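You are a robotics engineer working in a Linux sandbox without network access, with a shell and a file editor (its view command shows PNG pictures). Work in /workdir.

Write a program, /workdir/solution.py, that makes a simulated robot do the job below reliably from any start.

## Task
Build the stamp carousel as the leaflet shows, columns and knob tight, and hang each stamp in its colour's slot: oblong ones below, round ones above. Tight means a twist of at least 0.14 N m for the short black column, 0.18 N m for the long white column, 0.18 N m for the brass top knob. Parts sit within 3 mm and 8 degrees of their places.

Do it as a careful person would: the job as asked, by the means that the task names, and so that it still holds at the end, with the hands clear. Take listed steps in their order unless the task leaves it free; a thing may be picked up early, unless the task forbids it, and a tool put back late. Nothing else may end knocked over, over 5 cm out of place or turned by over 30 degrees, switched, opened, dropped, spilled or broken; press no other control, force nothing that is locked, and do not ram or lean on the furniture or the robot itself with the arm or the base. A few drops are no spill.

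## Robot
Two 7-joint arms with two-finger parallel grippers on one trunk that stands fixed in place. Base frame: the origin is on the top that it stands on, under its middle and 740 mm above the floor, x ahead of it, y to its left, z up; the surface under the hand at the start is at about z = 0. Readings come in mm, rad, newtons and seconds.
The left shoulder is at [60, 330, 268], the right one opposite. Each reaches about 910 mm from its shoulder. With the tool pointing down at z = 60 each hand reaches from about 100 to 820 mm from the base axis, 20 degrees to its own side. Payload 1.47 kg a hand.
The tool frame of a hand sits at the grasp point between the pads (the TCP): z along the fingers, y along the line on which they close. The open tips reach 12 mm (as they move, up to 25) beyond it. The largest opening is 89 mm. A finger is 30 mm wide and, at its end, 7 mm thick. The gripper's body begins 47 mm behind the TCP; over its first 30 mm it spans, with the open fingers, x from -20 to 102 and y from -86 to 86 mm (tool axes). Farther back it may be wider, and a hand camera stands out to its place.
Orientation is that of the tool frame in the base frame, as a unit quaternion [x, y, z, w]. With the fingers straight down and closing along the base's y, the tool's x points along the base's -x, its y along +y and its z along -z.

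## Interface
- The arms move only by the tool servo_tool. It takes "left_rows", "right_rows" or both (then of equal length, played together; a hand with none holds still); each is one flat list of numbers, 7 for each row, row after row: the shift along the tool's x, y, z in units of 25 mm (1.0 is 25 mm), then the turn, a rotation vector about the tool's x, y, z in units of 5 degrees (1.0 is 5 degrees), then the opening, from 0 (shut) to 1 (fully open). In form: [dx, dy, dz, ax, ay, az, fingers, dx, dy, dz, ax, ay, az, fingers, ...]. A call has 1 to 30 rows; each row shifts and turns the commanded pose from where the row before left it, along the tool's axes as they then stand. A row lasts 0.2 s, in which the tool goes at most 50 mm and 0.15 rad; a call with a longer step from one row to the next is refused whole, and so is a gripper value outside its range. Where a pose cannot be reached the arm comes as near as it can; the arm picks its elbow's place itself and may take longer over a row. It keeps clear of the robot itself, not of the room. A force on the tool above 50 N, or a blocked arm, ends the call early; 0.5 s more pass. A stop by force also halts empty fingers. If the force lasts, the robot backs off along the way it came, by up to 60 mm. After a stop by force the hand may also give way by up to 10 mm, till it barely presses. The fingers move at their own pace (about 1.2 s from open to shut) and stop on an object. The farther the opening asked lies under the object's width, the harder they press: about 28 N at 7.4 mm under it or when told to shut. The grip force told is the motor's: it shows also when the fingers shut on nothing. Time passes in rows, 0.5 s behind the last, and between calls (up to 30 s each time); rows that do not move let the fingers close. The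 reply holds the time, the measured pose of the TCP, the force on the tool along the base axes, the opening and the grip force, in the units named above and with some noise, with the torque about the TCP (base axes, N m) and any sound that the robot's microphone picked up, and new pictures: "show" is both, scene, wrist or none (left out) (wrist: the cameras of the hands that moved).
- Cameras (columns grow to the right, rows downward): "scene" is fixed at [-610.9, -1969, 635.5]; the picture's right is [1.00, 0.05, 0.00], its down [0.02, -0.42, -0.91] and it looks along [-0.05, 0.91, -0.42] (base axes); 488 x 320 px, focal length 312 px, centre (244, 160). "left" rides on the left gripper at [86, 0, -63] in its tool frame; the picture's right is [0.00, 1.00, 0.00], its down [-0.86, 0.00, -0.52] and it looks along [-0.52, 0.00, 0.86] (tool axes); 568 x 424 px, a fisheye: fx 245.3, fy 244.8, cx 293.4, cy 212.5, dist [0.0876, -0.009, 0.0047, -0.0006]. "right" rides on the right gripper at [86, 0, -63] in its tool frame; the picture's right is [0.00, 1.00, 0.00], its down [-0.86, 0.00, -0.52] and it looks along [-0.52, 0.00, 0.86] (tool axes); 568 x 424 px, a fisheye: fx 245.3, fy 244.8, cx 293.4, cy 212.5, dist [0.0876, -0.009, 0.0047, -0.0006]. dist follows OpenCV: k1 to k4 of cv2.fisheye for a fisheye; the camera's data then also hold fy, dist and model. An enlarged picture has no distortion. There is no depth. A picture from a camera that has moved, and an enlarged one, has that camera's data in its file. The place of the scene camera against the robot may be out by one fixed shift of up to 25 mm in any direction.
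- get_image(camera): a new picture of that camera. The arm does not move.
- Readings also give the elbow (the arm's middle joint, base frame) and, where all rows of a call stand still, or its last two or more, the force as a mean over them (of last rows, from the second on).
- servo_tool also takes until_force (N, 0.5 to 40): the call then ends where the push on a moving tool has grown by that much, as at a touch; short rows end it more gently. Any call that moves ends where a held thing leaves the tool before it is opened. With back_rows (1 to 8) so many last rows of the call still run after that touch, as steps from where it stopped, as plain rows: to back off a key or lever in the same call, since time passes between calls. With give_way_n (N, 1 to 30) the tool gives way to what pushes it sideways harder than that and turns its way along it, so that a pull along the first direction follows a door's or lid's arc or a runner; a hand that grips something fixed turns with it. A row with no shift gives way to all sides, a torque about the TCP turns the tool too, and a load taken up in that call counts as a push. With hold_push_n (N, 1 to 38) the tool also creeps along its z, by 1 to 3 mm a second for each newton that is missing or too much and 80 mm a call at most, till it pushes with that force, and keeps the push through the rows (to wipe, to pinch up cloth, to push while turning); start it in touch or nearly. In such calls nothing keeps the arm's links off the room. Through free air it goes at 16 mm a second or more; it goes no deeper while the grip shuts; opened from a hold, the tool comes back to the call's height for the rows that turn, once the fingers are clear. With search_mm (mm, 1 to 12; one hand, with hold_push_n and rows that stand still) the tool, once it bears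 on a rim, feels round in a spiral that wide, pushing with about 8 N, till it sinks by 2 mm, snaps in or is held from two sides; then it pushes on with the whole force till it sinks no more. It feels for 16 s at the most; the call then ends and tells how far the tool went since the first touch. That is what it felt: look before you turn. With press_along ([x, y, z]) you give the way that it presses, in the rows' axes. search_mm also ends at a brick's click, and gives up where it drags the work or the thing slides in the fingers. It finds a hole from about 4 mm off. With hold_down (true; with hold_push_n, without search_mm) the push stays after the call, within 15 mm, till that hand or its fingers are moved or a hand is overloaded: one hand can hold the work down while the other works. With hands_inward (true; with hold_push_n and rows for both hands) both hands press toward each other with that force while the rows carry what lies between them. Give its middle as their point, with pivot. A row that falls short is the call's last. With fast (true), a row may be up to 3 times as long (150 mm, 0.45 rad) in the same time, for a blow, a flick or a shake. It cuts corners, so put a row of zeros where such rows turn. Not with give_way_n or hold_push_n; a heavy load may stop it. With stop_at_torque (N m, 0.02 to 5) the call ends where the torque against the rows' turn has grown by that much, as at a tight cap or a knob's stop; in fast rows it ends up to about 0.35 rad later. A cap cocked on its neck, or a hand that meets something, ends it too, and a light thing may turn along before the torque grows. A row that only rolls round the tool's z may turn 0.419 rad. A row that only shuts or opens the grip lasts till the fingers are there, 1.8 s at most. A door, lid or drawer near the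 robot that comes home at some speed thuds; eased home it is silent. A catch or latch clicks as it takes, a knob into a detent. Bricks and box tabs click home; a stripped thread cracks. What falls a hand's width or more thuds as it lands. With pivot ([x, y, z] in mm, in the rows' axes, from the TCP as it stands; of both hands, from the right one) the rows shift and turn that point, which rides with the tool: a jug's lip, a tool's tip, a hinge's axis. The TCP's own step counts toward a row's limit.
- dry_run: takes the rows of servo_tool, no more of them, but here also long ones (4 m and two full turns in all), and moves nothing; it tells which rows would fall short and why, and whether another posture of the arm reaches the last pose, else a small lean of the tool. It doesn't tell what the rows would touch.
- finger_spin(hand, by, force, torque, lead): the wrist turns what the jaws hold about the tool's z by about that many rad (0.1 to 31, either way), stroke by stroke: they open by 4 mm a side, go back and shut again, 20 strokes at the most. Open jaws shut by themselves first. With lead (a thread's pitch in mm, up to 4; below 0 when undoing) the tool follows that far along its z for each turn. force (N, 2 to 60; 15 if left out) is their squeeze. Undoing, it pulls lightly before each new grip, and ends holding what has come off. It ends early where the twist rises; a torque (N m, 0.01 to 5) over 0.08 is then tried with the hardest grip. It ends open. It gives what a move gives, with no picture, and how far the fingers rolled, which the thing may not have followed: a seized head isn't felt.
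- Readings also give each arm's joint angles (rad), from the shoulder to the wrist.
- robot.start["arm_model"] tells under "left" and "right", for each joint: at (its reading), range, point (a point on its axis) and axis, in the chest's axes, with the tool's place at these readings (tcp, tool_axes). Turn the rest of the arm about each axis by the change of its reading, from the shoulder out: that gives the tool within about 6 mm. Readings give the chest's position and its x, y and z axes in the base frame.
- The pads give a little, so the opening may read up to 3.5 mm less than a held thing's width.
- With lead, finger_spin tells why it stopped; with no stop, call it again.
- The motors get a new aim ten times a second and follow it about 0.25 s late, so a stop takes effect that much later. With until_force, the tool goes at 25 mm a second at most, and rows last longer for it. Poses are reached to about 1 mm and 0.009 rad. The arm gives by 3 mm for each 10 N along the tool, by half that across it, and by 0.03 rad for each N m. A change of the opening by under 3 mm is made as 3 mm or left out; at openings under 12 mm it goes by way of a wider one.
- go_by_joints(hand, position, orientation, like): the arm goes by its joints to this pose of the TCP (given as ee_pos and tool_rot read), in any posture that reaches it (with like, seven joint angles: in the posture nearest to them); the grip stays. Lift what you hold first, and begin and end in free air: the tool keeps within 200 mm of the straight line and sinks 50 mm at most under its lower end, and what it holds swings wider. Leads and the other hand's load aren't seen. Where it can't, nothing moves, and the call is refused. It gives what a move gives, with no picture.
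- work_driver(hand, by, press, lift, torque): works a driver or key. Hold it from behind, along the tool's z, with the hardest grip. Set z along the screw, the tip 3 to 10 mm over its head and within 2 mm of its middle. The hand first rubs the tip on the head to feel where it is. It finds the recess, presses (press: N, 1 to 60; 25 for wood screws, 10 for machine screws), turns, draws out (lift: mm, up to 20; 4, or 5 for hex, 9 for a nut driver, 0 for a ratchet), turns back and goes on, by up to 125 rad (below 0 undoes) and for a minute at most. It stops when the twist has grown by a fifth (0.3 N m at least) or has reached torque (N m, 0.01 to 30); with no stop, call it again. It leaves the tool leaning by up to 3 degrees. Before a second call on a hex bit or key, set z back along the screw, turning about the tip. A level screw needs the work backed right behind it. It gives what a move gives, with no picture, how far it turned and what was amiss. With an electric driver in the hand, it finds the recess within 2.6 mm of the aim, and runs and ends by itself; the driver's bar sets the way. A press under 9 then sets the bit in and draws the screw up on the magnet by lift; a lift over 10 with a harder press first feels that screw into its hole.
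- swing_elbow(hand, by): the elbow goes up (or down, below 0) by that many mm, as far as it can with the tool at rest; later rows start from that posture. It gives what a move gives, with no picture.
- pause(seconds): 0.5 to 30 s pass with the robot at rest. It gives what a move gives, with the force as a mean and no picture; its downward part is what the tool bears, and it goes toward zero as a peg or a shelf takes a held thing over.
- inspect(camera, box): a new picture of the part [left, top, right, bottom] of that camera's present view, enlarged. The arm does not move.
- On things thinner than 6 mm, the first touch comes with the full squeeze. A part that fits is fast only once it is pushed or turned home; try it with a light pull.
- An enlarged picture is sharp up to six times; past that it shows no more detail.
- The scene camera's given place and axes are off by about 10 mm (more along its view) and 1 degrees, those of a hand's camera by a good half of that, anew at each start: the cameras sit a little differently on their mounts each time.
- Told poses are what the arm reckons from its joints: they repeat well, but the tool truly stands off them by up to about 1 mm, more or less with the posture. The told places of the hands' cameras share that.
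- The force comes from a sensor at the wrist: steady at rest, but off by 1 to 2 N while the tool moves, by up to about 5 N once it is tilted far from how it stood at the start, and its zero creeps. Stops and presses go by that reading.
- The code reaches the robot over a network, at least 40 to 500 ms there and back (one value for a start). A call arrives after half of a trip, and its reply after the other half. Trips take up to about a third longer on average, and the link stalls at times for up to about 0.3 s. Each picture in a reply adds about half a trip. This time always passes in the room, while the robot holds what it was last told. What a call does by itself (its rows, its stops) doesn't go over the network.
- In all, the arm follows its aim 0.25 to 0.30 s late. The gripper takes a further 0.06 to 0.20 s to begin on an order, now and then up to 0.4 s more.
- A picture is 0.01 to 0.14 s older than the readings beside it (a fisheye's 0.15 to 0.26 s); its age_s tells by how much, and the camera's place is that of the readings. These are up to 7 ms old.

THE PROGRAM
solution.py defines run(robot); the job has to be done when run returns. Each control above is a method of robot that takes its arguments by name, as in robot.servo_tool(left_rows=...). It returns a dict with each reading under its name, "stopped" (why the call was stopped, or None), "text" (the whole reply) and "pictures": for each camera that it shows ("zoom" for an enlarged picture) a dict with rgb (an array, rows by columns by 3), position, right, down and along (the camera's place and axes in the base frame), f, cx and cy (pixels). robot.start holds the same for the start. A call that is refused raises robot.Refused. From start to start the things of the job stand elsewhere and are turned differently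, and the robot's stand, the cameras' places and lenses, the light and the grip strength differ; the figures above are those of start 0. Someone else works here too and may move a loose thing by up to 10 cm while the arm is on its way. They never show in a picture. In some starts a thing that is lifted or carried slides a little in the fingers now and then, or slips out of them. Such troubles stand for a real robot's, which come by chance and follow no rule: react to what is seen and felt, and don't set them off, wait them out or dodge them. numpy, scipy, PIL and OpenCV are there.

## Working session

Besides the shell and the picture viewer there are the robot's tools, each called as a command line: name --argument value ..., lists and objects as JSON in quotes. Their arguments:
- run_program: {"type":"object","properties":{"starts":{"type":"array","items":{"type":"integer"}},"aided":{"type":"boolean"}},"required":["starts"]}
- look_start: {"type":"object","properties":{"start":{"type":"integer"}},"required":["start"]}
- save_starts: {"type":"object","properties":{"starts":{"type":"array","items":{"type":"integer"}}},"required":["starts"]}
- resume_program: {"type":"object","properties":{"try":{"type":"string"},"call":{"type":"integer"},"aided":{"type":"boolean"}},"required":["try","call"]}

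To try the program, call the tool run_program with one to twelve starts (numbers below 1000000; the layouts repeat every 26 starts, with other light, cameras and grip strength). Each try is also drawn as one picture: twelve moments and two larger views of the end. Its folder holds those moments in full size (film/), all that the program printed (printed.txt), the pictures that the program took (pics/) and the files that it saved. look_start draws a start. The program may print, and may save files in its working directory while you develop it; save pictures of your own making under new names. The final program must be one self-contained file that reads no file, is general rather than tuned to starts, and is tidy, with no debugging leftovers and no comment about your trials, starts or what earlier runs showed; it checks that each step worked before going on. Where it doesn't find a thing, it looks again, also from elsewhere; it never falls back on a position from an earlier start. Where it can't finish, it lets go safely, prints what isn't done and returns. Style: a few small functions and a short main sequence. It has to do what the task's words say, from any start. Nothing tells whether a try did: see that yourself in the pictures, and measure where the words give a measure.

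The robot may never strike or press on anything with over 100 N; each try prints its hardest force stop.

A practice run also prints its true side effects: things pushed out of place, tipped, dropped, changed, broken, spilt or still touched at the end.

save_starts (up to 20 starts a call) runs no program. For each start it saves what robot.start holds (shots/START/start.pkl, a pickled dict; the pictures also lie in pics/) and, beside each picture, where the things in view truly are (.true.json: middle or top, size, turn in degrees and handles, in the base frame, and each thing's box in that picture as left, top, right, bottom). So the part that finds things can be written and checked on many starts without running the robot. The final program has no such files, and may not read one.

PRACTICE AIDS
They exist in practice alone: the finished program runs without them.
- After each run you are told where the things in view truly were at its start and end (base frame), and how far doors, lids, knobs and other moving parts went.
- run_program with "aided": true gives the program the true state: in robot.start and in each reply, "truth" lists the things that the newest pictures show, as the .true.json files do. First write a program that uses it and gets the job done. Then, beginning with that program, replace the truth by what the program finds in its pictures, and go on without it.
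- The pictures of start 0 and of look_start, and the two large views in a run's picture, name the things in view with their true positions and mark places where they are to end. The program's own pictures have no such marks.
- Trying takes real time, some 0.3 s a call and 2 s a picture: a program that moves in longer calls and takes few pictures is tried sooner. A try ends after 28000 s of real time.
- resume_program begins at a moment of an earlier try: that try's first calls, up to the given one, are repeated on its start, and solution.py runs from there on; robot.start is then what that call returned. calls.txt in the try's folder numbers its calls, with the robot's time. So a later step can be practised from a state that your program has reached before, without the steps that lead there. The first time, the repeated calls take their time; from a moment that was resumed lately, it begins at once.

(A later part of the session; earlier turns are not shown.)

```bash
cd /workdir && wc -l src/* && cat src/00_head* src/10_geometry* src/15_things*
```

```text
   12 src/00_head.py
  144 src/10_geometry.py
  131 src/15_things.py
   88 src/20_arm.py
  228 src/25_vision.py
  225 src/30_hand.py
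   78 src/40_cell.py
  302 src/50_find.py
  198 src/60_plan.py
  192 src/70_steps.py
   67 src/80_main.py
 1665 total
from contextlib import suppress
from functools import lru_cache
from itertools import islice, product

import cv2
import numpy as np
from scipy.optimize import least_squares
from scipy.sparse.csgraph import dijkstra
from scipy.spatial.distance import cdist
from scipy.spatial.transform import Rotation


# ---------------------------------------------------------------- geometry

X, Y, Z = np.eye(3)
RANDOM = np.random.default_rng(0)


class Trouble(Exception):
    """A step did not work out and has to be planned anew."""


class NoWay(Trouble):
    """An arm cannot get to a posture."""


def turn(axis, angle):
    x, y, z = axis
    k = np.array([[0, -z, y], [z, 0, -x], [-y, x, 0]])
    return np.eye(3) + np.sin(angle) * k + (1 - np.cos(angle)) * k @ k


def rotvec(matrix):
    return Rotation.from_matrix(matrix).as_rotvec()


def from_rotvec(vector):
    return Rotation.from_rotvec(vector).as_matrix()


def unit(v):
    return v / (np.linalg.norm(v, axis=-1, keepdims=True) + 1e-12)


def heading(angle):
    return np.array([np.cos(angle), np.sin(angle), 0.0])


def circle(count):
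    return np.array([heading(2 * np.pi * k / count) for k in range(count)])


def bearing(v):
    return np.arctan2(v[1], v[0])


def wrap(angle, period=2 * np.pi):
    return (angle + period / 2) % period - period / 2


def frame(z, x):
    """Axes with the given z, and an x as near as can be to the given one."""
    y = unit(np.cross(z, x))
    return np.stack([np.cross(y, unit(z)), y, unit(z)], 1)


def down(yaw):
    """Tool axes with the fingers straight down and the camera toward yaw."""
    return frame(-Z, heading(yaw))


class Pose:
    def __init__(self, p=(0, 0, 0), R=np.eye(3)):
        self.p, self.R = np.array(p, float), R

    def __matmul__(self, other):
        if isinstance(other, Pose):
            return Pose(self.p + self.R @ other.p, self.R @ other.R)
        return np.asarray(other) @ self.R.T + self.p

    def __add__(self, shift):
        return Pose(self.p + shift, self.R)

    def __sub__(self, shift):
        return Pose(self.p - shift, self.R)

    def inverse(self):
        return Pose(-self.R.T @ self.p, self.R.T)

    def nudged(self, shift, spin=(0, 0, 0)):
        """Shifted along and turned about its own axes."""
        return self @ Pose(shift, from_rotvec(spin))

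    @property
    def yaw(self):
        return bearing(self.R[:, 0])

    @property
    def axis(self):
        return self.R[:, 2]


def upright(position, yaw=0.0):
    return Pose(position, turn(Z, yaw))


def apart(a, b):
    """The distance between two points as seen from above."""
    return np.hypot(*(a - b)[:2])


def alike(a, b):
    return np.linalg.norm(a.p - b.p) < 30 and np.linalg.norm(rotvec(a.R.T @ b.R)) < 0.6


class Solids:
    """Boxes and cylinders, each given as (pose, half sizes); a cylinder has two: radius and half length."""

    def __init__(self, items):
        self.p = np.array([pose.p for pose, _ in items])[:, None]
        self.R = np.array([pose.R for pose, _ in items])
        self.half = np.array([[h[0], h[-2] if len(h) == 3 else 1e6, h[-1]] for _, h in items])[:, None]
        self.round = np.array([len(h) == 2 for _, h in items])[:, None]

    def gap(self, balls):
        """The distance of each ball (x, y, z, radius) from the nearest solid."""
        local = np.abs((balls[:, :3] - self.p) @ self.R)
        local[..., 0] = np.where(self.round, np.hypot(local[..., 0], local[..., 1]), local[..., 0])
        out = local - self.half
        distance = np.linalg.norm(np.maximum(out, 0), axis=2) + np.minimum(out.max(2), 0)
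        return distance.min(0) - balls[:, 3]

    def hide(self, points, eye):
        """For each solid and point, whether the solid stands between the point and the eye."""
        start, way = (eye - self.p) @ self.R, (points - eye) @ self.R + 1e-9
        middle, spread = -start / way, self.half / np.abs(way)
        first, last = (middle - spread).max(2), (middle + spread).min(2)
        square = (way[..., :2] ** 2).sum(2)
        middle = -(start[..., :2] * way[..., :2]).sum(2) / square
        spread = middle ** 2 + (self.half[..., 0] ** 2 - (start[..., :2] ** 2).sum(2)) / square
        spread = np.where(self.round, np.sqrt(np.maximum(spread, 0)), np.inf)
        return np.minimum(np.minimum(last, middle + spread), 0.997) > np.maximum(np.maximum(first, middle - spread), 0)


def ball_gap(a, b):
    return (cdist(a[:, :3], b[:, :3]) - a[:, 3:] - b[:, 3]).min()


def ball_row(a, b, radius, count):
    return np.c_[np.linspace(a, b, count), np.full(count, radius)]


def placed(pose, balls):
    return np.c_[pose @ balls[:, :3], balls[:, 3]]


# ---------------------------------------------------------------- the things of the job

LOWER_COLOURS = 'red', 'orange', 'yellow', 'green', 'teal', 'blue', 'purple', 'black'
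UPPER_COLOURS = 'red', 'white', 'green', 'yellow', 'blue', 'black'
LYING = frame(X, Z)


class Part:
    """A convex piece of a thing, in the thing's frame."""

    def __init__(self, colour, corners, is_round=True):
        self.colour, self.corners = colour, corners
        low, high = corners.min(0), corners.max(0)
        self.middle, half = (low + high) / 2, (high - low) / 2
        self.half = half[::2] if is_round else half
        spread = corners[np.linspace(0, len(corners) - 1, 19).astype(int)] - self.middle
        self.probes = self.middle + np.vstack([0.75 * spread, 0.35 * spread[::4]])


def turned(colour, *profile, at=0):
    """A part of round section, from its (radius, height) pairs."""
    ring = circle(48 if profile[0][0] > 40 else 24)
    return Part(colour, at + np.vstack([radius * ring + height * Z for radius, height in profile]))


class Kind:
    """A thing's shape, standing on its origin with z up, and how it is gripped."""

    def __init__(self, parts, main, tips, width, marks=(), notches=(), sides=(), rests=(Pose(),), turns=1):
        self.parts, self.main, self.marks, self.notches = parts, parts[main], list(marks), list(notches)
        self.telling = {0, main, len(parts)} | {k for k, part in enumerate(parts) if part.colour == 'steel'}
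        self.labelled = len(parts[0].half) == 3
        self.tips, self.width = tips, width  # from above: the fingertips' height and what they close on
        self.sides = sides  # the heights at which it can be taken from the side
        self.rests, self.turns = rests, turns  # how it may lie on the table, the usual way first
        self.height = max(part.corners[:, 2].max() for part in parts)
        self.radius = max(np.hypot(*part.corners[:, :2].T).max() for part in parts)
        self.balls = np.vstack([covering(part) for part in parts])


def covering(part):
    """Balls that fill out a part, for keeping it clear of things while it is carried."""
    half = part.half
    if len(half) == 3:
        return np.array([[x, y, part.middle[2], half[2]] for x in (-4, 4) for y in np.linspace(-14, 14, 4)])
    if half[0] > 40:
        return np.array([[*(r * heading(a) + part.middle), 4] for r in (half[0] - 4, 0.6 * half[0])
                         for a in np.linspace(0, 2 * np.pi, 32, endpoint=False)])
    radius = min(half)
    if half[0] > 1.2 * radius:
        return np.array([[*((half[0] - radius) * heading(a) + part.middle), radius] for a in np.arange(6) * np.pi / 3])
    end = (half[1] - radius) * Z
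    return ball_row(part.middle - end, part.middle + end, radius, int(end[2] / radius * 1.5) + 2)


def column_kind(colour, length):
    parts = [turned(colour, (12.7, 0), (12.7, length)), turned('steel', (3.6, length), (3.6, length + 24))]
    return Kind(parts, 0, length - 24, 26, sides=[at for at in (14, 21, 6, 0, 30, 37) if at < length - 40],
                rests=[Pose(12.6 * Z, LYING), Pose()])


def disc_kind(radius, colours):
    slots = {colour: 2 * np.pi * k / len(colours) for k, colour in enumerate(colours)}
    dots = [turned(colour, (7.2, 3.1), (7.2, 3.2), at=(radius - 37) * heading(a)) for colour, a in slots.items()]
    notch = np.array([(radius - x, y, 3.1) for x in (3, 22) for y in (-6.2, 6.2)])
    kind = Kind([turned('grey', (radius, 0), (radius, 3)), turned('grey', (15.8, 3), (15.8, 15))], 0, 5.5, 31,
                marks=dots, notches=[Part('not grey', notch @ turn(Z, a).T) for a in slots.values()], turns=48)
    kind.slots, kind.hook = slots, radius - 18  # where a stamp hangs
    return kind


def stamp_kind(colour, oblong):
    """The label of an oblong stamp faces its x."""
    if oblong:
        block = Part('wood', np.array([(x, y, z) for x in (-9.8, 9.8) for y in (-21, 21) for z in (0, 15.)]), False)
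        lying = [Pose(10 * Z, LYING), Pose(21 * Z, turn(Y, 0.2) @ frame(X, Y))]
    else:
        block, lying = turned('wood', (13.5, 0), (13.5, 15)), [Pose(13.5 * Z, turn(Y, 0.05) @ LYING)]
    head = turned(colour, (5, 40), (8.5, 42), (10.3, 45), (11, 50), (11, 56), (10, 60), (7.5, 63.3), (3.5, 65))
    return Kind([block, turned(colour, (4.3, 15), (4.3, 40)), head], 2, 44, 22, sides=(10, 4, 16), rests=[Pose(), *lying],
                turns=24 if oblong else 1)


BASE = Kind([turned('black', (75, 0), (75, 9)), turned('black', (16, 12), (16, 24)),
             turned('steel', (4, 24), (4, 33))], 0, 0, 0)
KNOB = Kind([turned('yellow', (12, 0), (12, 10)), turned('yellow', (16, 10), (16, 24), (12, 30))], 1, 11, 32,
            sides=(-6,), rests=[Pose(), Pose(16 * Z, LYING)])


class Thing:
    def __init__(self, name, kind, support=None, seat=Pose(), twist=0.0, keyed=False):
        self.name, self.kind = name, kind
        self.support, self.seat = support, seat  # what it belongs on, and its pose in that thing's frame
        self.twist, self.keyed = twist, keyed  # the twist that it must hold, and whether it must face a given way
        self.hangs = seat.p[2] < 0
        self.pose, self.last_seen = None, None  # the pose is None while it is lost or held
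        self.seated, self.tight = support is None, not twist
        self.label = 0.0  # how sure it is that an oblong stamp's label is where its pose says

    @property
    def place(self):
        return self.support.pose @ self.seat

    @property
    def mounted(self):
        """Whether it is on the carousel, well seated or not."""
        return self.pose.p[2] > 22.5

    def rests_on(self, other):
        return self is other or bool(self.support and self.support.rests_on(other))

    def solids(self, pose=None):
        return [((pose or self.pose) @ Pose(part.middle), part.half) for part in self.kind.parts]


def stamps_for(disc, oblong):
    return [Thing(f'{colour} {"oblong" if oblong else "round"} stamp', stamp_kind(colour, oblong), disc,
                  upright(disc.kind.hook * heading(angle) - 40 * Z, angle), keyed=oblong)
            for colour, angle in disc.kind.slots.items()]


def job_list(base):
    """The things to be fitted, in the leaflet's order."""
    short = Thing('short black column', column_kind('black', 62), base, Pose(24 * Z), twist=0.14)
    large = Thing('large disc', disc_kind(91.5, LOWER_COLOURS), base, upright(86 * Z, np.radians(-88)), keyed=True)
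    long = Thing('long white column', column_kind('white', 74), large, Pose(16 * Z), twist=0.18)
    small = Thing('small disc', disc_kind(66.5, UPPER_COLOURS), large, Pose(90 * Z), keyed=True)
    knob = Thing('brass knob', KNOB, small, Pose(16 * Z), twist=0.18)
    return [short, large, long, *stamps_for(large, True), small, knob, *stamps_for(small, False)]
```

```bash
cd /workdir && cat src/20_arm* src/30_hand* src/40_cell*
```

```text
# ---------------------------------------------------------------- the arms

FULL_OPENING = 88.8
JOINT_MARGIN = 0.04


def fingertip(opening):
    """How far the fingertips reach beyond the TCP."""
    return np.sqrt(55 ** 2 - (opening / 2 - 9.5) ** 2) - 30


@lru_cache(None)
def hand_balls(opening):
    """Balls that cover the gripper and its camera, in the tool frame."""
    tip, half, balls = fingertip(opening), opening / 2, []
    for side in (1, -1):
        balls += [(x, side * (half + 3.5), tip - 4, 4) for x in (-11, -4, 4, 11)]
        balls += [(x, side * (half + 6.5), tip - z, 7) for x in (-8, 0, 8) for z in (15, 26, 37)]
        balls += [(0, side * (half + 7), tip - 48, 14), (0, side * (half + 25), tip - 60, 13),
                  (0, side * (41 + 0.38 * opening), -40 - 0.26 * opening, 13),
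                  (0, side * 32, -69, 23), (0, side * 17, -102, 38), (82, side * 9, -68, 22)]
    return np.array(balls + [(0, 0, -69, 23), (0, 0, -135, 42), (55, 0, -105, 28), (84, 0, -92, 26)], float)


class Kinematics:
    def __init__(self, model, chest):
        self.at, self.limits = np.array(model['at']), np.array(model['range'])
        self.points, self.axes = np.array(model['point']) + chest, unit(np.array(model['axis']))
        self.tool = Pose(np.array(model['tcp']) + chest, np.array(model['tool_axes']).T)
        self.shoulder = self.points[0]

    def chain(self, q):
        """The tool's pose, and a point on and the direction of each joint's axis."""
        R, shift, points, axes = np.eye(3), np.zeros(3), [], []
        for point, axis, angle in zip(self.points, self.axes, q - self.at):
            points.append(R @ point + shift)
            axes.append(R @ axis)
            R = R @ turn(axis, angle)
            shift = points[-1] - R @ point
        return Pose(shift, R) @ self.tool, np.array(points), np.array(axes)

    def allows(self, q):
        return (q > self.limits[:, 0] + JOINT_MARGIN).all() and (q < self.limits[:, 1] - JOINT_MARGIN).all()

    def solve(self, pose, seed):
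        """Joint angles near the seed, with its third joint kept, that reach the pose; None if there are none."""
        q, free = np.array(seed, float), [0, 1, 3, 4, 5, 6]
        for _ in range(25):
            tool, points, axes = self.chain(q)
            error = np.r_[(pose.p - tool.p) / 300, rotvec(pose.R @ tool.R.T)]
            if np.abs(error).max() < 1e-3:
                q = wrap(q - self.limits.mean(1)) + self.limits.mean(1)
                return q if self.allows(q) else None
            jacobian = np.c_[np.cross(axes, tool.p - points) / 300, axes].T[:, free]
            step = np.linalg.solve(jacobian.T @ jacobian + 1e-4 * np.eye(6), jacobian.T @ error)
            q[free] += step * min(1, 0.7 / np.abs(step).max())
        return None

    def postures(self, pose):
        """Postures that reach the pose, the one with the elbow straight above first."""
        wrist = pose @ [0, 0, -240] - self.shoulder
        reach, sense = np.hypot(*wrist[:2]), self.axes[0, 2]
        for swivel in (0, 0.5, -0.5, 1.0, -1.0) if 125 < reach and np.linalg.norm(wrist) < 740 else ():
            q = np.array([sense * bearing(wrist) - swivel, (reach - 480) / 380, swivel, 2.2, 0, 0.9, 0])
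            q[6] = -sense * bearing(self.chain(q)[0].R.T @ pose.R[:, 0])
            q = self.solve(pose, q)
            if q is not None:
                yield q

    def folded(self, facing, roll=0, lean=0.75):
        """The posture with the hand drawn in and up toward that bearing, fingers down."""
        return np.array([self.axes[0, 2] * facing, -lean, 0, 2.3, 0, 0.84 + lean, roll])

    def body(self, q):
        """The tool's pose, balls round the arm's near part and balls round its far part."""
        tool, points, axes = self.chain(q)
        shoulder, elbow, wrist = points[1], points[3], points[4]
        along = axes[4] * np.sign(axes[4] @ (wrist - elbow))
        near = [ball_row(shoulder * [1, 1, 0] + 30 * Z, shoulder, 55, 6),
                ball_row(shoulder - 45 * axes[1], shoulder + 45 * axes[1], 56, 2),
                ball_row(0.7 * shoulder + 0.3 * points[2], points[2], 58, 4)]
        far = [ball_row(elbow - 45 * axes[3], elbow + 45 * axes[3], 56, 2),
               ball_row(wrist - 300 * along, wrist - 60 * along, 52, 5),
               ball_row(wrist - 40 * axes[5], wrist + 40 * axes[5], 48, 2),
               ball_row(tool @ [0, 0, -250], tool @ [0, 0, -175], 46, 3)]
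        return tool, np.vstack(near), np.vstack(far)


# ---------------------------------------------------------------- the hands

SWEEP = np.array([600, 600, 350, 450, 250, 300, 110])  # mm that a hand may travel for a radian of each joint
STILL = np.zeros(3), np.zeros(3)


def shortest_path(costs, free):
    """The cheapest chain of nodes from node 0 to node 1 whose legs are all free, or None."""
    while True:
        path, before = [1], dijkstra(costs, indices=0, return_predecessors=True)[1]
        if before[1] < 0:
            return None
        while path[0]:
            path.insert(0, before[path[0]])
        blocked = next((leg for leg in zip(path, path[1:]) if not free(*leg)), None)
        if blocked is None:
            return path
        costs[blocked] = np.inf


class Hand:
    """One arm with its gripper and camera."""

    def __init__(self, cell, name):
        self.cell, self.name = cell, name
        self.arm = Kinematics(cell.reply['arm_model'][name], np.array(cell.reply['chest position']))
        self.side = np.sign(self.arm.shoulder[1])
        self.bias = np.zeros(3)  # by which this arm's readings differ from the first one's
        self.mount = np.zeros(6)  # by how much the camera sits shifted and turned
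        self.table_colour = np.float32([150, 140, 115])
        self.aim, self.opening = self.pose, self.width
        self.load, self.hold = None, None  # the thing held, and its pose in the tool frame
        self.rest = None  # the posture in which it waits
        self.barred = []  # postures that it has failed to get to

    def read(self, what):
        return np.array(self.cell.reply[f'{self.name}_{what}'], float)

    @property
    def pose(self):
        return Pose(self.read('ee_pos') - self.bias, Rotation.from_quat(self.read('tool_rot')).as_matrix())

    @property
    def q(self):
        return self.read('joint angles')

    @property
    def width(self):
        return float(self.read('grip_width'))

    @property
    def other(self):
        return next(hand for hand in self.cell.hands if hand is not self)

    def end_balls(self):
        balls = hand_balls(round(self.width))
        return np.vstack([balls, placed(self.hold, self.load.kind.balls)]) if self.load else balls

    def balls(self):
        tool, near, far = self.arm.body(self.q)
        return np.vstack([near, far, placed(tool, self.end_balls())])

    def berth(self, q=None, end=None):
        """The balls that the other arm has to keep out of; the robot asks for room round the links."""
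        tool, near, far = self.arm.body(self.q if q is None else q)
        end = placed(tool, self.end_balls() if end is None else end)
        return np.vstack([near + [0, 0, 0, 35], far + [0, 0, 0, 20], end])

    def screens(self):
        """The parts of the robot that may stand in this hand's pictures, as solids."""
        tool, half, tip = self.pose, self.width / 2, fingertip(self.width)
        fingers = [(tool.nudged([0, side * (half + out), tip - back]), size) for side in (1, -1)
                   for out, back, size in [(4, 5, (16, 4, 6)), (7.5, 30, (16, 7.5, 21)), (14, 62, (18, 28, 14))]]
        balls = np.vstack([self.arm.body(self.q)[1], self.other.balls()])
        return fingers + [(Pose(ball[:3]), (ball[3], ball[3])) for ball in balls if 12 < ball[3] > ball[2] - tool.p[2] - 60]

    def look(self):
        self.cell.call('pause', seconds=0.5)
        return View(self, self.cell.call('get_image', camera=self.name)['pictures'][self.name])

    def gap(self, q, solids, end, rival):
        """The room that a posture leaves to the solids, the arm itself and the balls round the other arm."""
        tool, near, far = self.arm.body(q)
        end = placed(tool, end)
        every = np.vstack([near[8:], far, end])
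        return min(solids.gap(every).min(), ball_gap(every, rival), ball_gap(np.vstack([far[-5:], end]), near) - 16)

    def reach(self, poses, solids, end, margin, rival=None):
        """A posture at the first pose from which the others can be gone through with that margin, or None."""
        if any(solids.gap(placed(pose, end)).min() < margin for pose in poses[::-1]):
            return None
        rival = self.other.berth(self.other.rest) if rival is None else rival
        failed = [q for q in self.barred if alike(self.arm.chain(q)[0], poses[0])]
        for first in self.arm.postures(poses[0]) if len(failed) < 2 else ():
            if any(np.abs(first - q).max() < 0.3 for q in failed):
                continue
            q = first
            for pose in poses:
                before, q = q, self.arm.solve(pose, q)
                if q is None or np.abs(q - before).max() > 2 or self.gap(q, solids, end, rival) < margin:
                    break
            else:
                return first
        return None

    def route(self, goal):
        """Postures that lead to the goal by straight moves of the joints."""
        solids, end, rival, start = self.cell.solids(), self.end_balls(), self.other.berth(), self.q
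        slack = [min(18, self.gap(q, solids, end, rival) - 1.5) for q in (start, goal)]
        nodes = []
        for share in (0, 0.5, 1):
            q = start + share * (goal - start)
            nodes += [q + lift * np.array([0, -1, 0, 0, 0, np.cos(q[4]), 0]) for lift in (0.15, 0.4)]
            tool = self.arm.chain(q)[0]
            facing = bearing(tool.p - self.arm.shoulder)
            nodes += [self.arm.solve(tool + lift * Z, q) for lift in (60, 160)]
            nodes += [self.arm.folded(facing, roll, lean) for roll in {start[6], goal[6], q[6]} for lean in (0.75, 1.2)]

        def usable(q):
            return (q is not None and self.arm.allows(q) and self.arm.chain(q)[0].p[2] > 120
                    and self.gap(q, solids, end, rival) > 18)

        nodes = [start, goal, *filter(usable, nodes)]

        @lru_cache(None)
        def free(i, j):
            count = int(np.abs(nodes[j] - nodes[i]) @ SWEEP / 25) + 3
            way, steps = np.linspace(nodes[i], nodes[j], count), np.arange(count)
            tips = np.array([self.arm.chain(q)[0].p for q in way])
            if tips[:, 2].min() < min(tips[0, 2], tips[-1, 2]) - 35:
                return False
            rise = (steps - count / 6).clip(0)
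            need = np.minimum((18 if i else slack[0]) + rise, (slack[1] if j == 1 else 18) + rise[::-1]).clip(None, 18)
            return all(self.gap(way[k], solids, end, rival) >= need[k] for k in sorted(steps[1:-1], key=lambda k: k % 5))

        for _ in range(5):
            costs = cdist(nodes, nodes, 'chebyshev') + 0.8
            path = shortest_path(costs, free)
            if path:
                return [nodes[k] for k in path[1:]]
            tries = [nodes[k] + RANDOM.normal(0, [0.3, 0.3, 0.3, 0.3, 0.2, 0.3, 0.8]) for k in (0, 1, -1) * 15]
            nodes += [q for q in tries if usable(q)][:12]
        raise NoWay(f'there is no free way for the {self.name} arm')

    def swing(self, q, pose=None, splits=3):
        """Goes straight to a posture, in halves if need be."""
        start, pose = self.q, pose or self.arm.chain(q)[0]
        strays = np.linalg.norm(self.arm.chain((start + q) / 2)[0].p - (self.pose.p + pose.p) / 2) > 120
        reply = None if strays else self.cell.call(
            'go_by_joints', hand=self.name, position=(pose.p + self.bias).tolist(), like=q.tolist(),
            orientation=Rotation.from_matrix(pose.R).as_quat().tolist())
        if reply:
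            self.aim = self.pose if reply['stopped'] else pose
            self.feel()
            if reply['stopped']:
                raise Trouble(reply['stopped'])
        elif splits:
            self.swing((start + q) / 2, None, splits - 1)
            self.swing(q, pose, splits - 1)
        else:
            raise NoWay(f'the {self.name} arm finds no way')

    def travel(self, goal, pose=None):
        """Goes to a posture, and to the pose meant by it, round everything that is known."""
        try:
            for q in self.route(goal)[:-1]:
                self.swing(q)
            self.swing(goal, pose)
        except NoWay:
            self.barred.append(goal)
            raise

    def park(self):
        if np.abs(self.q - self.rest).max() > 0.3:
            self.travel(self.rest)

    def rows(self, rows, **options):
        """Plays rows of (shift in mm, turn in rad) along the tool's axes; tells whether they were cut short."""
        flat = [float(v) for shift, spin in rows
                for v in (*np.divide(shift, 25), *np.degrees(spin) / 5, min(1, self.opening / FULL_OPENING))]
        reply = self.cell.call('servo_tool', **{self.name + '_rows': flat}, **options)
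        for shift, spin in rows:
            self.aim = self.aim.nudged(shift, spin)
        short = not reply or bool(reply['stopped']) or 'out of reach' in reply['text']
        if short or options.keys() - {'until_force'}:
            self.aim = self.pose
        self.feel()
        return short

    def slide(self, target, speed=150, **options):
        """Moves the tool on a straight line; tells whether it was stopped on the way."""
        start = self.aim
        shift, spin = target.p - start.p, rotvec(start.R.T @ target.R)
        count = int(max(np.linalg.norm(shift) / (0.2 * speed), np.linalg.norm(spin) / 0.1)) + 1
        rows = [((start.R @ from_rotvec(spin * k / count)).T @ shift / count, spin / count) for k in range(count)]
        return any(self.rows(rows[k:k + 30], **options) for k in range(0, count, 30))

    def withdraw(self, distance):
        self.slide(self.aim.nudged([0, 0, -distance]))

    def grip(self, opening):
        self.opening = opening
        self.rows([STILL])

    def feel(self):
        """Notices when the load has slipped out of the fingers."""
        if self.load and self.width < 14:
            thing, self.load = self.load, None
            thing.last_seen = self.pose @ self.hold
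            raise Trouble(f'the {thing.name} slipped out of the fingers')

    def close_on(self, thing, pose, width):
        """Shuts the fingers on a thing, which they centre between them."""
        self.grip(0)
        if not width - 5 < self.width < width + 3:
            raise Trouble(f'the fingers did not close well on the {thing.name}')
        hold = self.pose.inverse() @ pose
        self.load, self.hold = thing, hold - Y * (hold @ [0, 0, thing.kind.tips])[1]
        thing.pose, thing.last_seen = None, pose

    def give_up_load(self):
        thing, self.load = self.load, None
        thing.pose = thing.last_seen = self.pose @ self.hold


# ---------------------------------------------------------------- the workplace

NEAR, FAR = np.array([[-360, -572], [428, 592]])  # the table's corners, from where the base is put out
MAST = [(Pose([-45, 0, 400], turn(Y, -0.1)), (30, 400)), (Pose([0, 0, 30]), (52, 32))]


def furniture(middle):
    """The table, the walls behind and to its left, the cabinet to its right and the leaflet's stand, as solids."""
    return [(Pose(middle + [0, 0, -515]), (2000, 2000, 500)),
            (Pose(middle + [FAR[0] + 500, 0, 0]), (500, 2000, 2000)),
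            (Pose(middle + [0, FAR[1] + 500, 0]), (2000, 500, 2000)),
            (Pose(middle + [450, NEAR[1] - 520, 0]), (500, 500, 2000)),
            (Pose(middle + [216, -20, 0], turn(Y, 0.35)).nudged([40, 0, 142]), (40, 212, 142))]


class Cell:
    """The robot, and what it knows of the things round it."""

    def __init__(self, robot):
        self.robot, self.reply = robot, robot.start
        self.hands = [Hand(self, 'left'), Hand(self, 'right')]
        self.middle = None  # of the table
        self.base = Thing('base', BASE)
        self.things = [self.base, *job_list(self.base)]
        self.shaken = False  # whether the carousel may have been moved

    def call(self, control, **arguments):
        """The robot's reply, or None if it refuses."""
        try:
            reply = getattr(self.robot, control)(**arguments)
        except self.robot.Refused:
            return None
        if 'left_ee_pos' in reply:
            self.reply = reply
        return reply

    def fixed(self, *without):
        items = [] if self.middle is None else furniture(self.middle)
        items += MAST + [(Pose(hand.arm.shoulder * [1, 1, 0]), (65, 12)) for hand in self.hands]
        return items + [item for thing in self.things if thing.pose and thing not in without for item in thing.solids()]

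    def solids(self, *without):
        """What the arms have to keep clear of."""
        return Solids(self.fixed(*without))

    def screens(self, *without):
        """What may block a camera's view."""
        return Solids(self.fixed(*without) + [item for hand in self.hands if hand.load not in (None, *without)
                                              for item in hand.load.solids(hand.pose @ hand.hold)])

    def on_table(self, points):
        if self.middle is None:
            return (np.abs(points[:, :2] - [250, 0]) < 350).all(1)
        spots = (points - self.middle)[:, :2]
        return ((spots > NEAR + 8) & (spots < FAR - 8)).all(1)

    def nearest_hands(self, point):
        return sorted(self.hands, key=lambda hand: apart(hand.arm.shoulder, point))

    def carrier(self):
        return next((hand for hand in self.hands if hand.load), None)

    def lost(self):
        return [thing for thing in self.things if not thing.pose and all(hand.load is not thing for hand in self.hands)]

    def loose(self):
        return [thing for thing in self.things if thing.pose and not thing.seated]

    def seated(self):
        return [thing for thing in self.things if thing.seated]

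    def move_carousel(self, part, pose):
        """Takes a part's new pose: the whole carousel shifts with it, and what rests on it turns with it."""
        change, shift = pose @ part.pose.inverse(), pose.p - part.pose.p
        for thing in self.seated():
            thing.pose = change @ thing.pose if thing.rests_on(part) else thing.pose + shift
```

```bash
cd /workdir && cat src/60_plan*
```

```text
# ---------------------------------------------------------------- planning

ANGLES = np.radians(sorted(range(-165, 181, 15), key=abs))
EIGHTHS = np.radians([0, 45, -45, 90, -90, 135, -135])
LEANS, TILTS = (0, 0.26, -0.26, 0.47, -0.47, 0.62, -0.62), (0, 0.2, -0.2, 0.38, -0.38)
CARRY = 85  # the height at which fingers and loads pass over the things on the table
# What a grasp is asked for, in turn: that it leads on to the seat, its leans, its margin and the play beside a finger.
ANY_GRASP = [(False, LEANS[:1], 12, 9), (False, LEANS[:1], 6, 6), (False, LEANS[1:], 6, 6), (False, LEANS, 2, 4)]
BEST_GRASP = [(True, LEANS[:1], 12, 9), (True, LEANS[:1], 6, 6), (True, LEANS[1:], 6, 6), *ANY_GRASP[:3],
              (True, LEANS, 2, 4), ANY_GRASP[3]]


class Pick:
    """How a hand goes about taking a thing."""

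    def __init__(self, hand, thing, tool, width, play):
        self.hand, self.thing, self.width, self.opening = hand, thing, width, round(width + 2 * play)
        self.hold = tool.inverse() @ thing.pose
        top = (placed(thing.pose, thing.kind.balls) @ [0, 0, 1, 1]).max()
        self.back = max(top + 20, CARRY) - (tool @ [0, 0, fingertip(width)])[2]
        self.posture = None

    def tool(self, share=0.0):
        """The tool's pose at the thing as it now lies, or that share of the way back to where it hovers."""
        return (self.thing.pose @ self.hold.inverse()).nudged([0, 0, -share * self.back])


def at_tips(point, axes, width):
    """The tool's pose when its fingertips, shut on that width, are at the point."""
    return Pose(point, axes).nudged([0, 0, -fingertip(width)])


def grasps(hand, thing, leans, play):
    """Tool poses that take hold of a thing, each with the width closed on; the handiest come first."""
    kind, pose = thing.kind, thing.pose
    if pose.axis[2] > 0.9:
        wish = pose.yaw if kind.labelled else bearing(pose.p - hand.arm.shoulder)
        for lean, angle in product(leans, ANGLES):
            aside = 14 * np.sin(lean)  # brings the thing toward the fingers' lower corners
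            point = pose @ [0, 0, kind.tips + (15 - abs(aside)) * abs(np.sin(lean))]
            yield at_tips(point, down(wish + angle) @ turn(Y, lean), kind.width).nudged(aside * X), kind.width
        return
    for lean, tilt, way, at in product(leans, TILTS[:1 if kind.labelled else None], (-1, 1), kind.sides):
        axes, middle = down(bearing(way * pose.axis)) @ turn(X, tilt) @ turn(Y, lean), pose @ [0, 0, at]
        width = np.ptp(kind.parts[0].corners @ pose.R.T @ axes[:, 1])
        depth = middle[2] - 1.5 - (width / 2 + play + 7) * abs(np.sin(tilt)) - 15 * abs(np.sin(lean))
        if depth > 2:
            yield at_tips(middle - depth * axes[:, 2] / axes[2, 2], axes, width), width


def can_be_offered(hold):
    """Whether the load is held from the side, with its top away from the camera and free for the other hand."""
    return hold.axis[0] < -0.8 and hold.axis[2] > -0.12


def plan_pick(cell, thing, demands, extra=()):
    solids = Solids(cell.fixed(thing, thing.mounted and thing.support) + list(extra))
    for (leads_on, leans, margin, play), hand in product(demands, cell.nearest_hands(thing.pose.p)):
        for tool, width in grasps(hand, thing, leans, play):
            pick = Pick(hand, thing, tool, width, play)
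            way = [pick.tool(1), pick.tool(0.5), tool, tool + CARRY * Z]
            pick.posture = hand.reach(way, solids, hand_balls(pick.opening), margin)
            if pick.posture is None:
                continue
            if not leads_on or can_be_offered(pick.hold) or plan_seat(cell, hand, thing, pick.hold, [min(margin, 8)]):
                return pick
    return None


def crowds(cell, thing):
    """Whether a thing stands where the stamps go in, or could not be taken once the carousel is built."""
    distance, base = apart(thing.pose.p, cell.base.pose.p), cell.base.pose
    if thing.mounted or distance > 220:
        return False
    if thing.pose.axis[2] > 0.9 and distance < max(140, 110 + thing.kind.radius):
        return True
    return not plan_pick(cell, thing, ANY_GRASP[1:3], [(base + 78 * Z, (97, 36)), (base + 168 * Z, (68, 55))])


def choose_pick(cell, thing):
    """The pick of that thing, or of one that has to be put aside first."""
    others = sorted([other for other in cell.loose() if other is not thing and not other.mounted],
                    key=lambda other: apart(other.pose.p, thing.pose.p))
    crowding = [other for other in others if thing is not cell.things[1] and crowds(cell, other)]
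    hemming = [other for other in others if apart(other.pose.p, thing.pose.p) < 130 + other.kind.radius]
    for choice in [*crowding, thing, *hemming]:
        pick = plan_pick(cell, choice, BEST_GRASP if choice is thing else ANY_GRASP)
        if pick:
            return pick
    raise Trouble(f'no hand gets at the {thing.name}')


def tool_for(spot, rest, hold, yaw):
    """The tool's pose, facing that way, for its load to rest so at the spot."""
    tool = rest @ hold.inverse()
    return upright(spot, yaw - tool.yaw) @ tool


def seating_tool(thing, hold, yaw):
    return thing.place @ hold.inverse() if thing.keyed else tool_for(thing.place.p, Pose(), hold, yaw)


def way_in(thing):
    """The shifts from its place by which a thing comes to it, the farthest first."""
    out = thing.place.R[:, 0]
    mouth = (26 + thing.kind.parts[0].half[0]) * out + 14 * Z
    return [mouth + 31 * Z, mouth, 14 * Z] if thing.hangs else [50 * Z]


def held_well(thing, hold):
    """Whether a part to be screwed on is held along its axis, and any other part well above what it will rest on."""
    if thing.twist:
        return -hold.axis[2] > np.cos(0.08)
    corners = hold.inverse() @ [(x, 0, fingertip(thing.kind.width)) for x in (-15, 15)]
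    return -hold.axis[2] > 0.75 and corners[:, 2].min() > thing.kind.tips - 2.5


def plan_seat(cell, hand, thing, hold, margins=(8, 1)):
    """The posture and pose from which a hand can seat a thing that it holds so, or None."""
    if not held_well(thing, hold):
        return None
    wish = thing.place.yaw if thing.hangs else bearing(thing.place.p - hand.arm.shoulder)
    solids, end = cell.solids(thing, thing.support), hand_balls(thing.kind.width + 9)
    for margin, angle in product(margins, ANGLES[:1 if thing.keyed else None]):
        tool = seating_tool(thing, hold, wish + angle)
        way = [tool + shift for shift in way_in(thing)] + [tool]
        if thing.twist:
            way += [tool.nudged([0, 0, 0], [0, 0, roll]) for roll in (1, 2, 1, 0, -1, -2)]
        posture = hand.reach(way, solids, end, margin)
        if posture is not None:
            return posture, way[0]
    return None


def plan_handover(cell, giver):
    """Where a hand offers its load, low and over a clear spot, and the postures of both arms for it; or None."""
    if not can_be_offered(giver.hold):
        return None
    solids, axes = cell.solids(), frame(np.array([0, -giver.side, -1]), np.array([0, giver.side, -1]))
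    spots = np.array(list(product((250, 330, 410), range(-200, 201, 50), (170, 230, 300))))
    costs = [spot[2] + abs(spot[1]) / 4 - min(200, apart(spot, cell.base.pose.p)) for spot in spots]
    for spot in spots[np.argsort(costs)]:
        offer = Pose(spot, axes)
        first = giver.reach([offer, offer.nudged([0, 0, -60])], solids, giver.end_balls(), 25)
        if first is not None:
            tool, rival = taking_tool(giver.load, offer @ giver.hold), giver.berth(first, hand_balls(26)) - [0, 0, 0, 23]
            second = giver.other.reach([tool.nudged([0, 0, -75]), tool], solids, hand_balls(46), 25, rival)
            if second is not None:
                return offer, first, second
    return None


def taking_tool(thing, pose):
    return at_tips(pose @ [0, 0, thing.kind.tips], frame(-pose.axis, X), thing.kind.width)


def free_spots(cell, hand, radius, enough):
    """Spots on the table, at least 40 mm apart; roomy ones that both arms reach come first."""
    spots = cell.middle + np.mgrid[-175:176:25, -500:501:25, 0:1].reshape(3, -1).T
    taken = Solids(cell.fixed()[1:] + [(cell.base.pose, (135, 50))])
    room = taken.gap(np.c_[spots + 8 * Z, np.full(len(spots), radius)])
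    reaches = cdist(spots[:, :2], [other.arm.shoulder[:2] for other in cell.hands])
    costs = (4 * (np.abs(reaches - 445) - 175).clip(0).sum(1) - 6 * room.clip(None, enough)
             + np.linalg.norm(spots - hand.pose.p, axis=1) / 4 + RANDOM.uniform(0, 40, len(spots)))
    while room.max() > 8:
        spot = spots[np.argmin(np.where(room > 8, costs, np.inf))]
        room[np.linalg.norm(spots - spot, axis=1) < 40] = 0
        yield spot


def ways_down(cell, hand):
    """Postures above, and the tool's poses at, spots where a hand can put its load down standing or as it lay."""
    kind, standing = hand.load.kind, hand.hold.axis[2] < -0.75
    rest = Pose() if standing else hand.load.last_seen - hand.load.last_seen @ [0, 0, kind.height / 2] * [1, 1, 0]
    solids, end = cell.solids(), np.vstack([hand_balls(round(hand.width + 14)), hand.end_balls()])
    for spot in free_spots(cell, hand, *((kind.radius, 50) if standing else (kind.height / 2, 100))):
        for angle in EIGHTHS:
            tool = tool_for(spot, rest, hand.hold, bearing(spot - hand.arm.shoulder) + angle)
            posture = hand.reach([tool + CARRY * Z, tool + CARRY / 2 * Z, tool + 2 * Z], solids, end, 8)
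            if posture is not None:
                yield posture, tool
                if standing:
                    break


def plan_set_down(cell, hand):
    """A way to put the load down, if possible so that it can be taken straight to its seat from there."""
    thing, ways = hand.load, list(islice(ways_down(cell, hand), 40))
    for posture, tool in ways if thing.support.seated else ():
        thing.pose = tool @ hand.hold
        pick, thing.pose = plan_pick(cell, thing, BEST_GRASP[1:3]), None
        if pick:
            return posture, tool
    if not ways:
        raise Trouble(f'there is no room to put the {thing.name} down')
    return ways[0]
```

```bash
cd /workdir && cat src/70_steps* src/80_main*
```

```text
# ---------------------------------------------------------------- the steps of the job

PITCH = 1.25


def take(cell, pick):
    """Takes hold of a thing and, unless it is on its thread, lifts it clear."""
    hand, thing, mounted = pick.hand, pick.thing, pick.thing.mounted
    hand.other.park()
    hand.grip(pick.opening)
    hand.travel(pick.posture, pick.tool(1))
    view = hand.look()
    check_target(cell, view, thing, 8)
    review(cell, view)
    hand.slide(pick.tool(1))
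    if hand.slide(pick.tool(), until_force=3):
        raise Trouble(f'the fingers touched something on their way to the {thing.name}')
    check_target(cell, hand.look(), thing, 4)
    if apart(pick.tool().p, hand.pose.p) > 1.2:
        hand.slide(hand.aim + (pick.tool().p - hand.pose.p) * [1, 1, 0])
    hand.close_on(thing, thing.pose, pick.width)
    if mounted and thing.twist:
        tighten(cell, hand)
        return check_seat(cell, hand, thing)
    tool = hand.aim
    for shift in way_in(thing)[::-1] if mounted else [CARRY * Z]:
        hand.slide(tool + shift, speed=40 if mounted else 120)


def hand_over(cell, giver, offer, first, second):
    """Passes a thing that was picked up lying to the other hand, which takes it along its axis."""
    taker, thing = giver.other, giver.load
    taker.park()
    giver.travel(first, offer)
    check_hold(cell, giver.look(), giver)
    pose = giver.pose @ giver.hold
    tool = taking_tool(thing, pose)
    taker.grip(thing.kind.width + 20)
    taker.travel(second, tool.nudged([0, 0, -75]))
    if taker.slide(tool, until_force=4):
        raise Trouble(f'the fingers touched something on their way to the {thing.name}')
    giver.feel()
    taker.close_on(thing, pose, thing.kind.width)
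    giver.load = None
    giver.grip(giver.width + 22)
    giver.withdraw(60)
    giver.park()


def set_down(cell, hand):
    thing = hand.load
    hand.other.park()
    posture, tool = plan_set_down(cell, hand)
    hand.travel(posture, tool + CARRY * Z)
    view, rest = hand.look(), tool @ hand.hold
    check_hold(cell, view, hand)
    review(cell, view)
    tool = rest @ hand.hold.inverse()
    hand.slide(tool + CARRY * Z)
    if hand.slide(tool + 8 * Z, until_force=3):
        raise Trouble(f'something is in the way of the {thing.name}')
    hand.slide(tool - 4 * Z, speed=10, until_force=3)
    hand.give_up_load()
    thing.pose = rest
    hand.grip(hand.width + 14)
    hand.withdraw(CARRY)


def seat(cell, hand, posture, above):
    """Brings the load to its place on the carousel and fits it there."""
    thing = hand.load
    hand.other.park()
    hand.travel(posture, above)
    view = hand.look()
    check_hold(cell, view, hand)
    if thing.hangs or thing.twist:
        check_carousel(cell, [view], thing.support)
    if plan_seat(cell, hand, thing, hand.hold):
        tool = seating_tool(thing, hand.hold, above.yaw)
        hand.slide(tool + way_in(thing)[0])
        (hang if thing.hangs else screw_on if thing.twist else slip_on)(cell, hand, tool)
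        check_seat(cell, hand, thing)


def misfit(cell, hand):
    cell.shaken = True
    return Trouble(f'the {hand.load.name} does not go into its place')


def feel_for_stud(hand):
    hand.rows([STILL] * 3, hold_push_n=10, search_mm=5, press_along=(hand.pose.R.T @ -Z).tolist())


def slip_on(cell, hand, tool):
    """Lowers a disc over the stud of its column."""
    touched = hand.slide(tool - 5 * Z, speed=15, until_force=3)
    if hand.pose.p[2] > tool.p[2] + 4:
        feel_for_stud(hand)
    if not touched or hand.pose.p[2] > tool.p[2] + 10:
        raise misfit(cell, hand)
    hand.give_up_load()
    hand.grip(hand.width + 14)


def screw_on(cell, hand, tool):
    """Feels the stud's top beside the hole, and knows that the stud is in the hole when the part sinks under that."""
    beside = tool.nudged([0, 6, 0])
    hand.slide(beside + 22 * Z, until_force=3)
    if not hand.slide(beside, speed=10, until_force=3):
        raise misfit(cell, hand)
    top = hand.pose.p[2]
    hand.slide(hand.aim + 4 * Z)
    hand.slide(tool + (top + 4 - tool.p[2]) * Z)
    hand.slide(hand.aim - 13 * Z, speed=8, until_force=3)
    if hand.pose.p[2] > top - 2.5:
        feel_for_stud(hand)
    if hand.pose.p[2] > top - 2.5:
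        raise misfit(cell, hand)
    tighten(cell, hand)


def tighten(cell, hand):
    """Spins the part home, and then tries it with the full grip for the twist that it holds."""
    thing = hand.load
    hand.give_up_load()
    for _ in range(5):
        reply = cell.call('finger_spin', hand=hand.name, by=31, force=15, torque=thing.twist + 0.08, lead=PITCH)
        hand.aim, hand.opening = hand.pose, hand.width
        if reply and reply['stopped'] and twist_held(hand, 0.3) > thing.twist + 0.03:
            thing.tight = True
            return
    raise Trouble(f'the {thing.name} does not get tight')


def twist_held(hand, enough):
    """Turns the part on by small steps till it resists enough; returns the greatest twist felt."""
    opening, idle, twists = hand.opening, hand.read('ft_torque')[2], [0]
    sense = 1 if hand.q[6] < 2.5 else 0
    hand.slide(hand.aim.nudged([0, 0, 0], [0, 0, 0.5 * (sense - 1)]))
    hand.grip(0)
    while max(twists) < enough and len(twists) < 7:
        hand.rows([(np.zeros(3), 0.05 * Z), STILL, STILL])
        twists.append(hand.read('ft_torque')[2] - idle)
    hand.grip(opening)
    return max(twists)


def hang(cell, hand, tool):
    """Slides a stamp's neck in to the end of its slot, and lowers its head onto the disc."""
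    (out, side, _), (above, mouth, inside) = hand.load.place.R.T, way_in(hand.load)
    for aside in np.outer([0, 2.5, -2.5], side):
        if hand.slide(tool + aside + mouth, until_force=3):
            raise misfit(cell, hand)
        if not hand.slide(tool + aside + inside + 4 * out, speed=12, until_force=4):
            hand.slide(tool + aside + inside - 3.5 * out, speed=6, until_force=2.5)
        if (hand.pose.p - tool.p) @ out < 3:
            break
        hand.slide(tool + aside + mouth, speed=40)
    else:
        hand.slide(tool + above)
        raise misfit(cell, hand)
    rest = hand.pose - inside + 0.7 * out
    if not hand.slide(rest + 4 * Z, until_force=6):
        hand.slide(rest - 2 * Z, speed=8, until_force=2.5)
    hand.give_up_load()
    hand.grip(31)


def check_seat(cell, hand, thing):
    """Looks at a thing that was just let go at its place, and draws the hand back."""
    view = hand.look()
    hand.withdraw(thing.kind.height - thing.kind.tips + 30)
    if thing.hangs or thing.twist:
        check_carousel(cell, [view], thing.support)
    if not find_on_carousel(cell, [view], thing):
        lose(thing)
    if not thing.seated:
        raise Trouble(f'the {thing.name} does not sit right')


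def check_all(cell):
    """Looks the finished carousel over from all sides for stamps that are no longer in their slots."""
    hand = cell.nearest_hands(cell.base.pose.p)[-1]
    hand.other.park()
    views = tour(cell, hand, round_about(hand, cell.base.pose.p, [280] * 4))
    for disc in {thing.support for thing in cell.things if thing.hangs}:
        check_carousel(cell, views, disc)
    for thing in cell.things:
        if thing.hangs and missing(cell, views, thing):
            lose(thing)


# ---------------------------------------------------------------- the job

def advance(cell, thing):
    """Takes the next step toward having that thing seated."""
    hand = cell.carrier()
    if cell.shaken:
        find_carousel(cell)
    elif not hand and not thing.pose:
        locate(cell, thing)
    elif not hand:
        take(cell, choose_pick(cell, thing))
    elif hand.load is thing and (plan := plan_seat(cell, hand, thing, hand.hold)):
        seat(cell, hand, *plan)
    elif hand.load is thing and (plan := plan_handover(cell, hand)):
        hand_over(cell, hand, *plan)
    else:
        set_down(cell, hand)


def back_off(cell):
    """Draws the hands back from whatever went wrong, the empty one first."""
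    for hand in sorted(cell.hands, key=lambda hand: bool(hand.load)):
        if hand.rest is not None and hand.pose.p[2] < 340:
            if not hand.load and hand.opening == 0:
                hand.grip(hand.width + 14)
            hand.withdraw(40)


def attempt(cell, step, *arguments):
    """Runs a step; tells whether it went without trouble."""
    try:
        step(cell, *arguments)
        return True
    except Trouble as trouble:
        print(f'Trying again: {trouble}.')
        return step is not back_off and attempt(cell, back_off) and False


def build(cell):
    """Seats the things in their order, till all are there at a last look or one cannot be seated."""
    for _ in range(3):
        for thing in cell.things:
            for _ in range(24):
                if not thing.seated:
                    attempt(cell, advance, thing)
            if not thing.seated:
                return
        if cell.shaken:
            attempt(cell, find_carousel)
        if attempt(cell, check_all) and all(thing.seated for thing in cell.things):
            return


def leave(cell):
    if cell.carrier():
        set_down(cell, cell.carrier())
    for hand in cell.hands:
        hand.park()


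def run(robot):
    cell = Cell(robot)
    if any(attempt(cell, survey) for _ in range(3)):
        build(cell)
        any(attempt(cell, leave) for _ in range(3))
    left = [thing.name for thing in cell.things if not thing.seated]
    print('Not done: ' + ', '.join(left) if left else 'The carousel is built and all stamps hang in their slots.')
```

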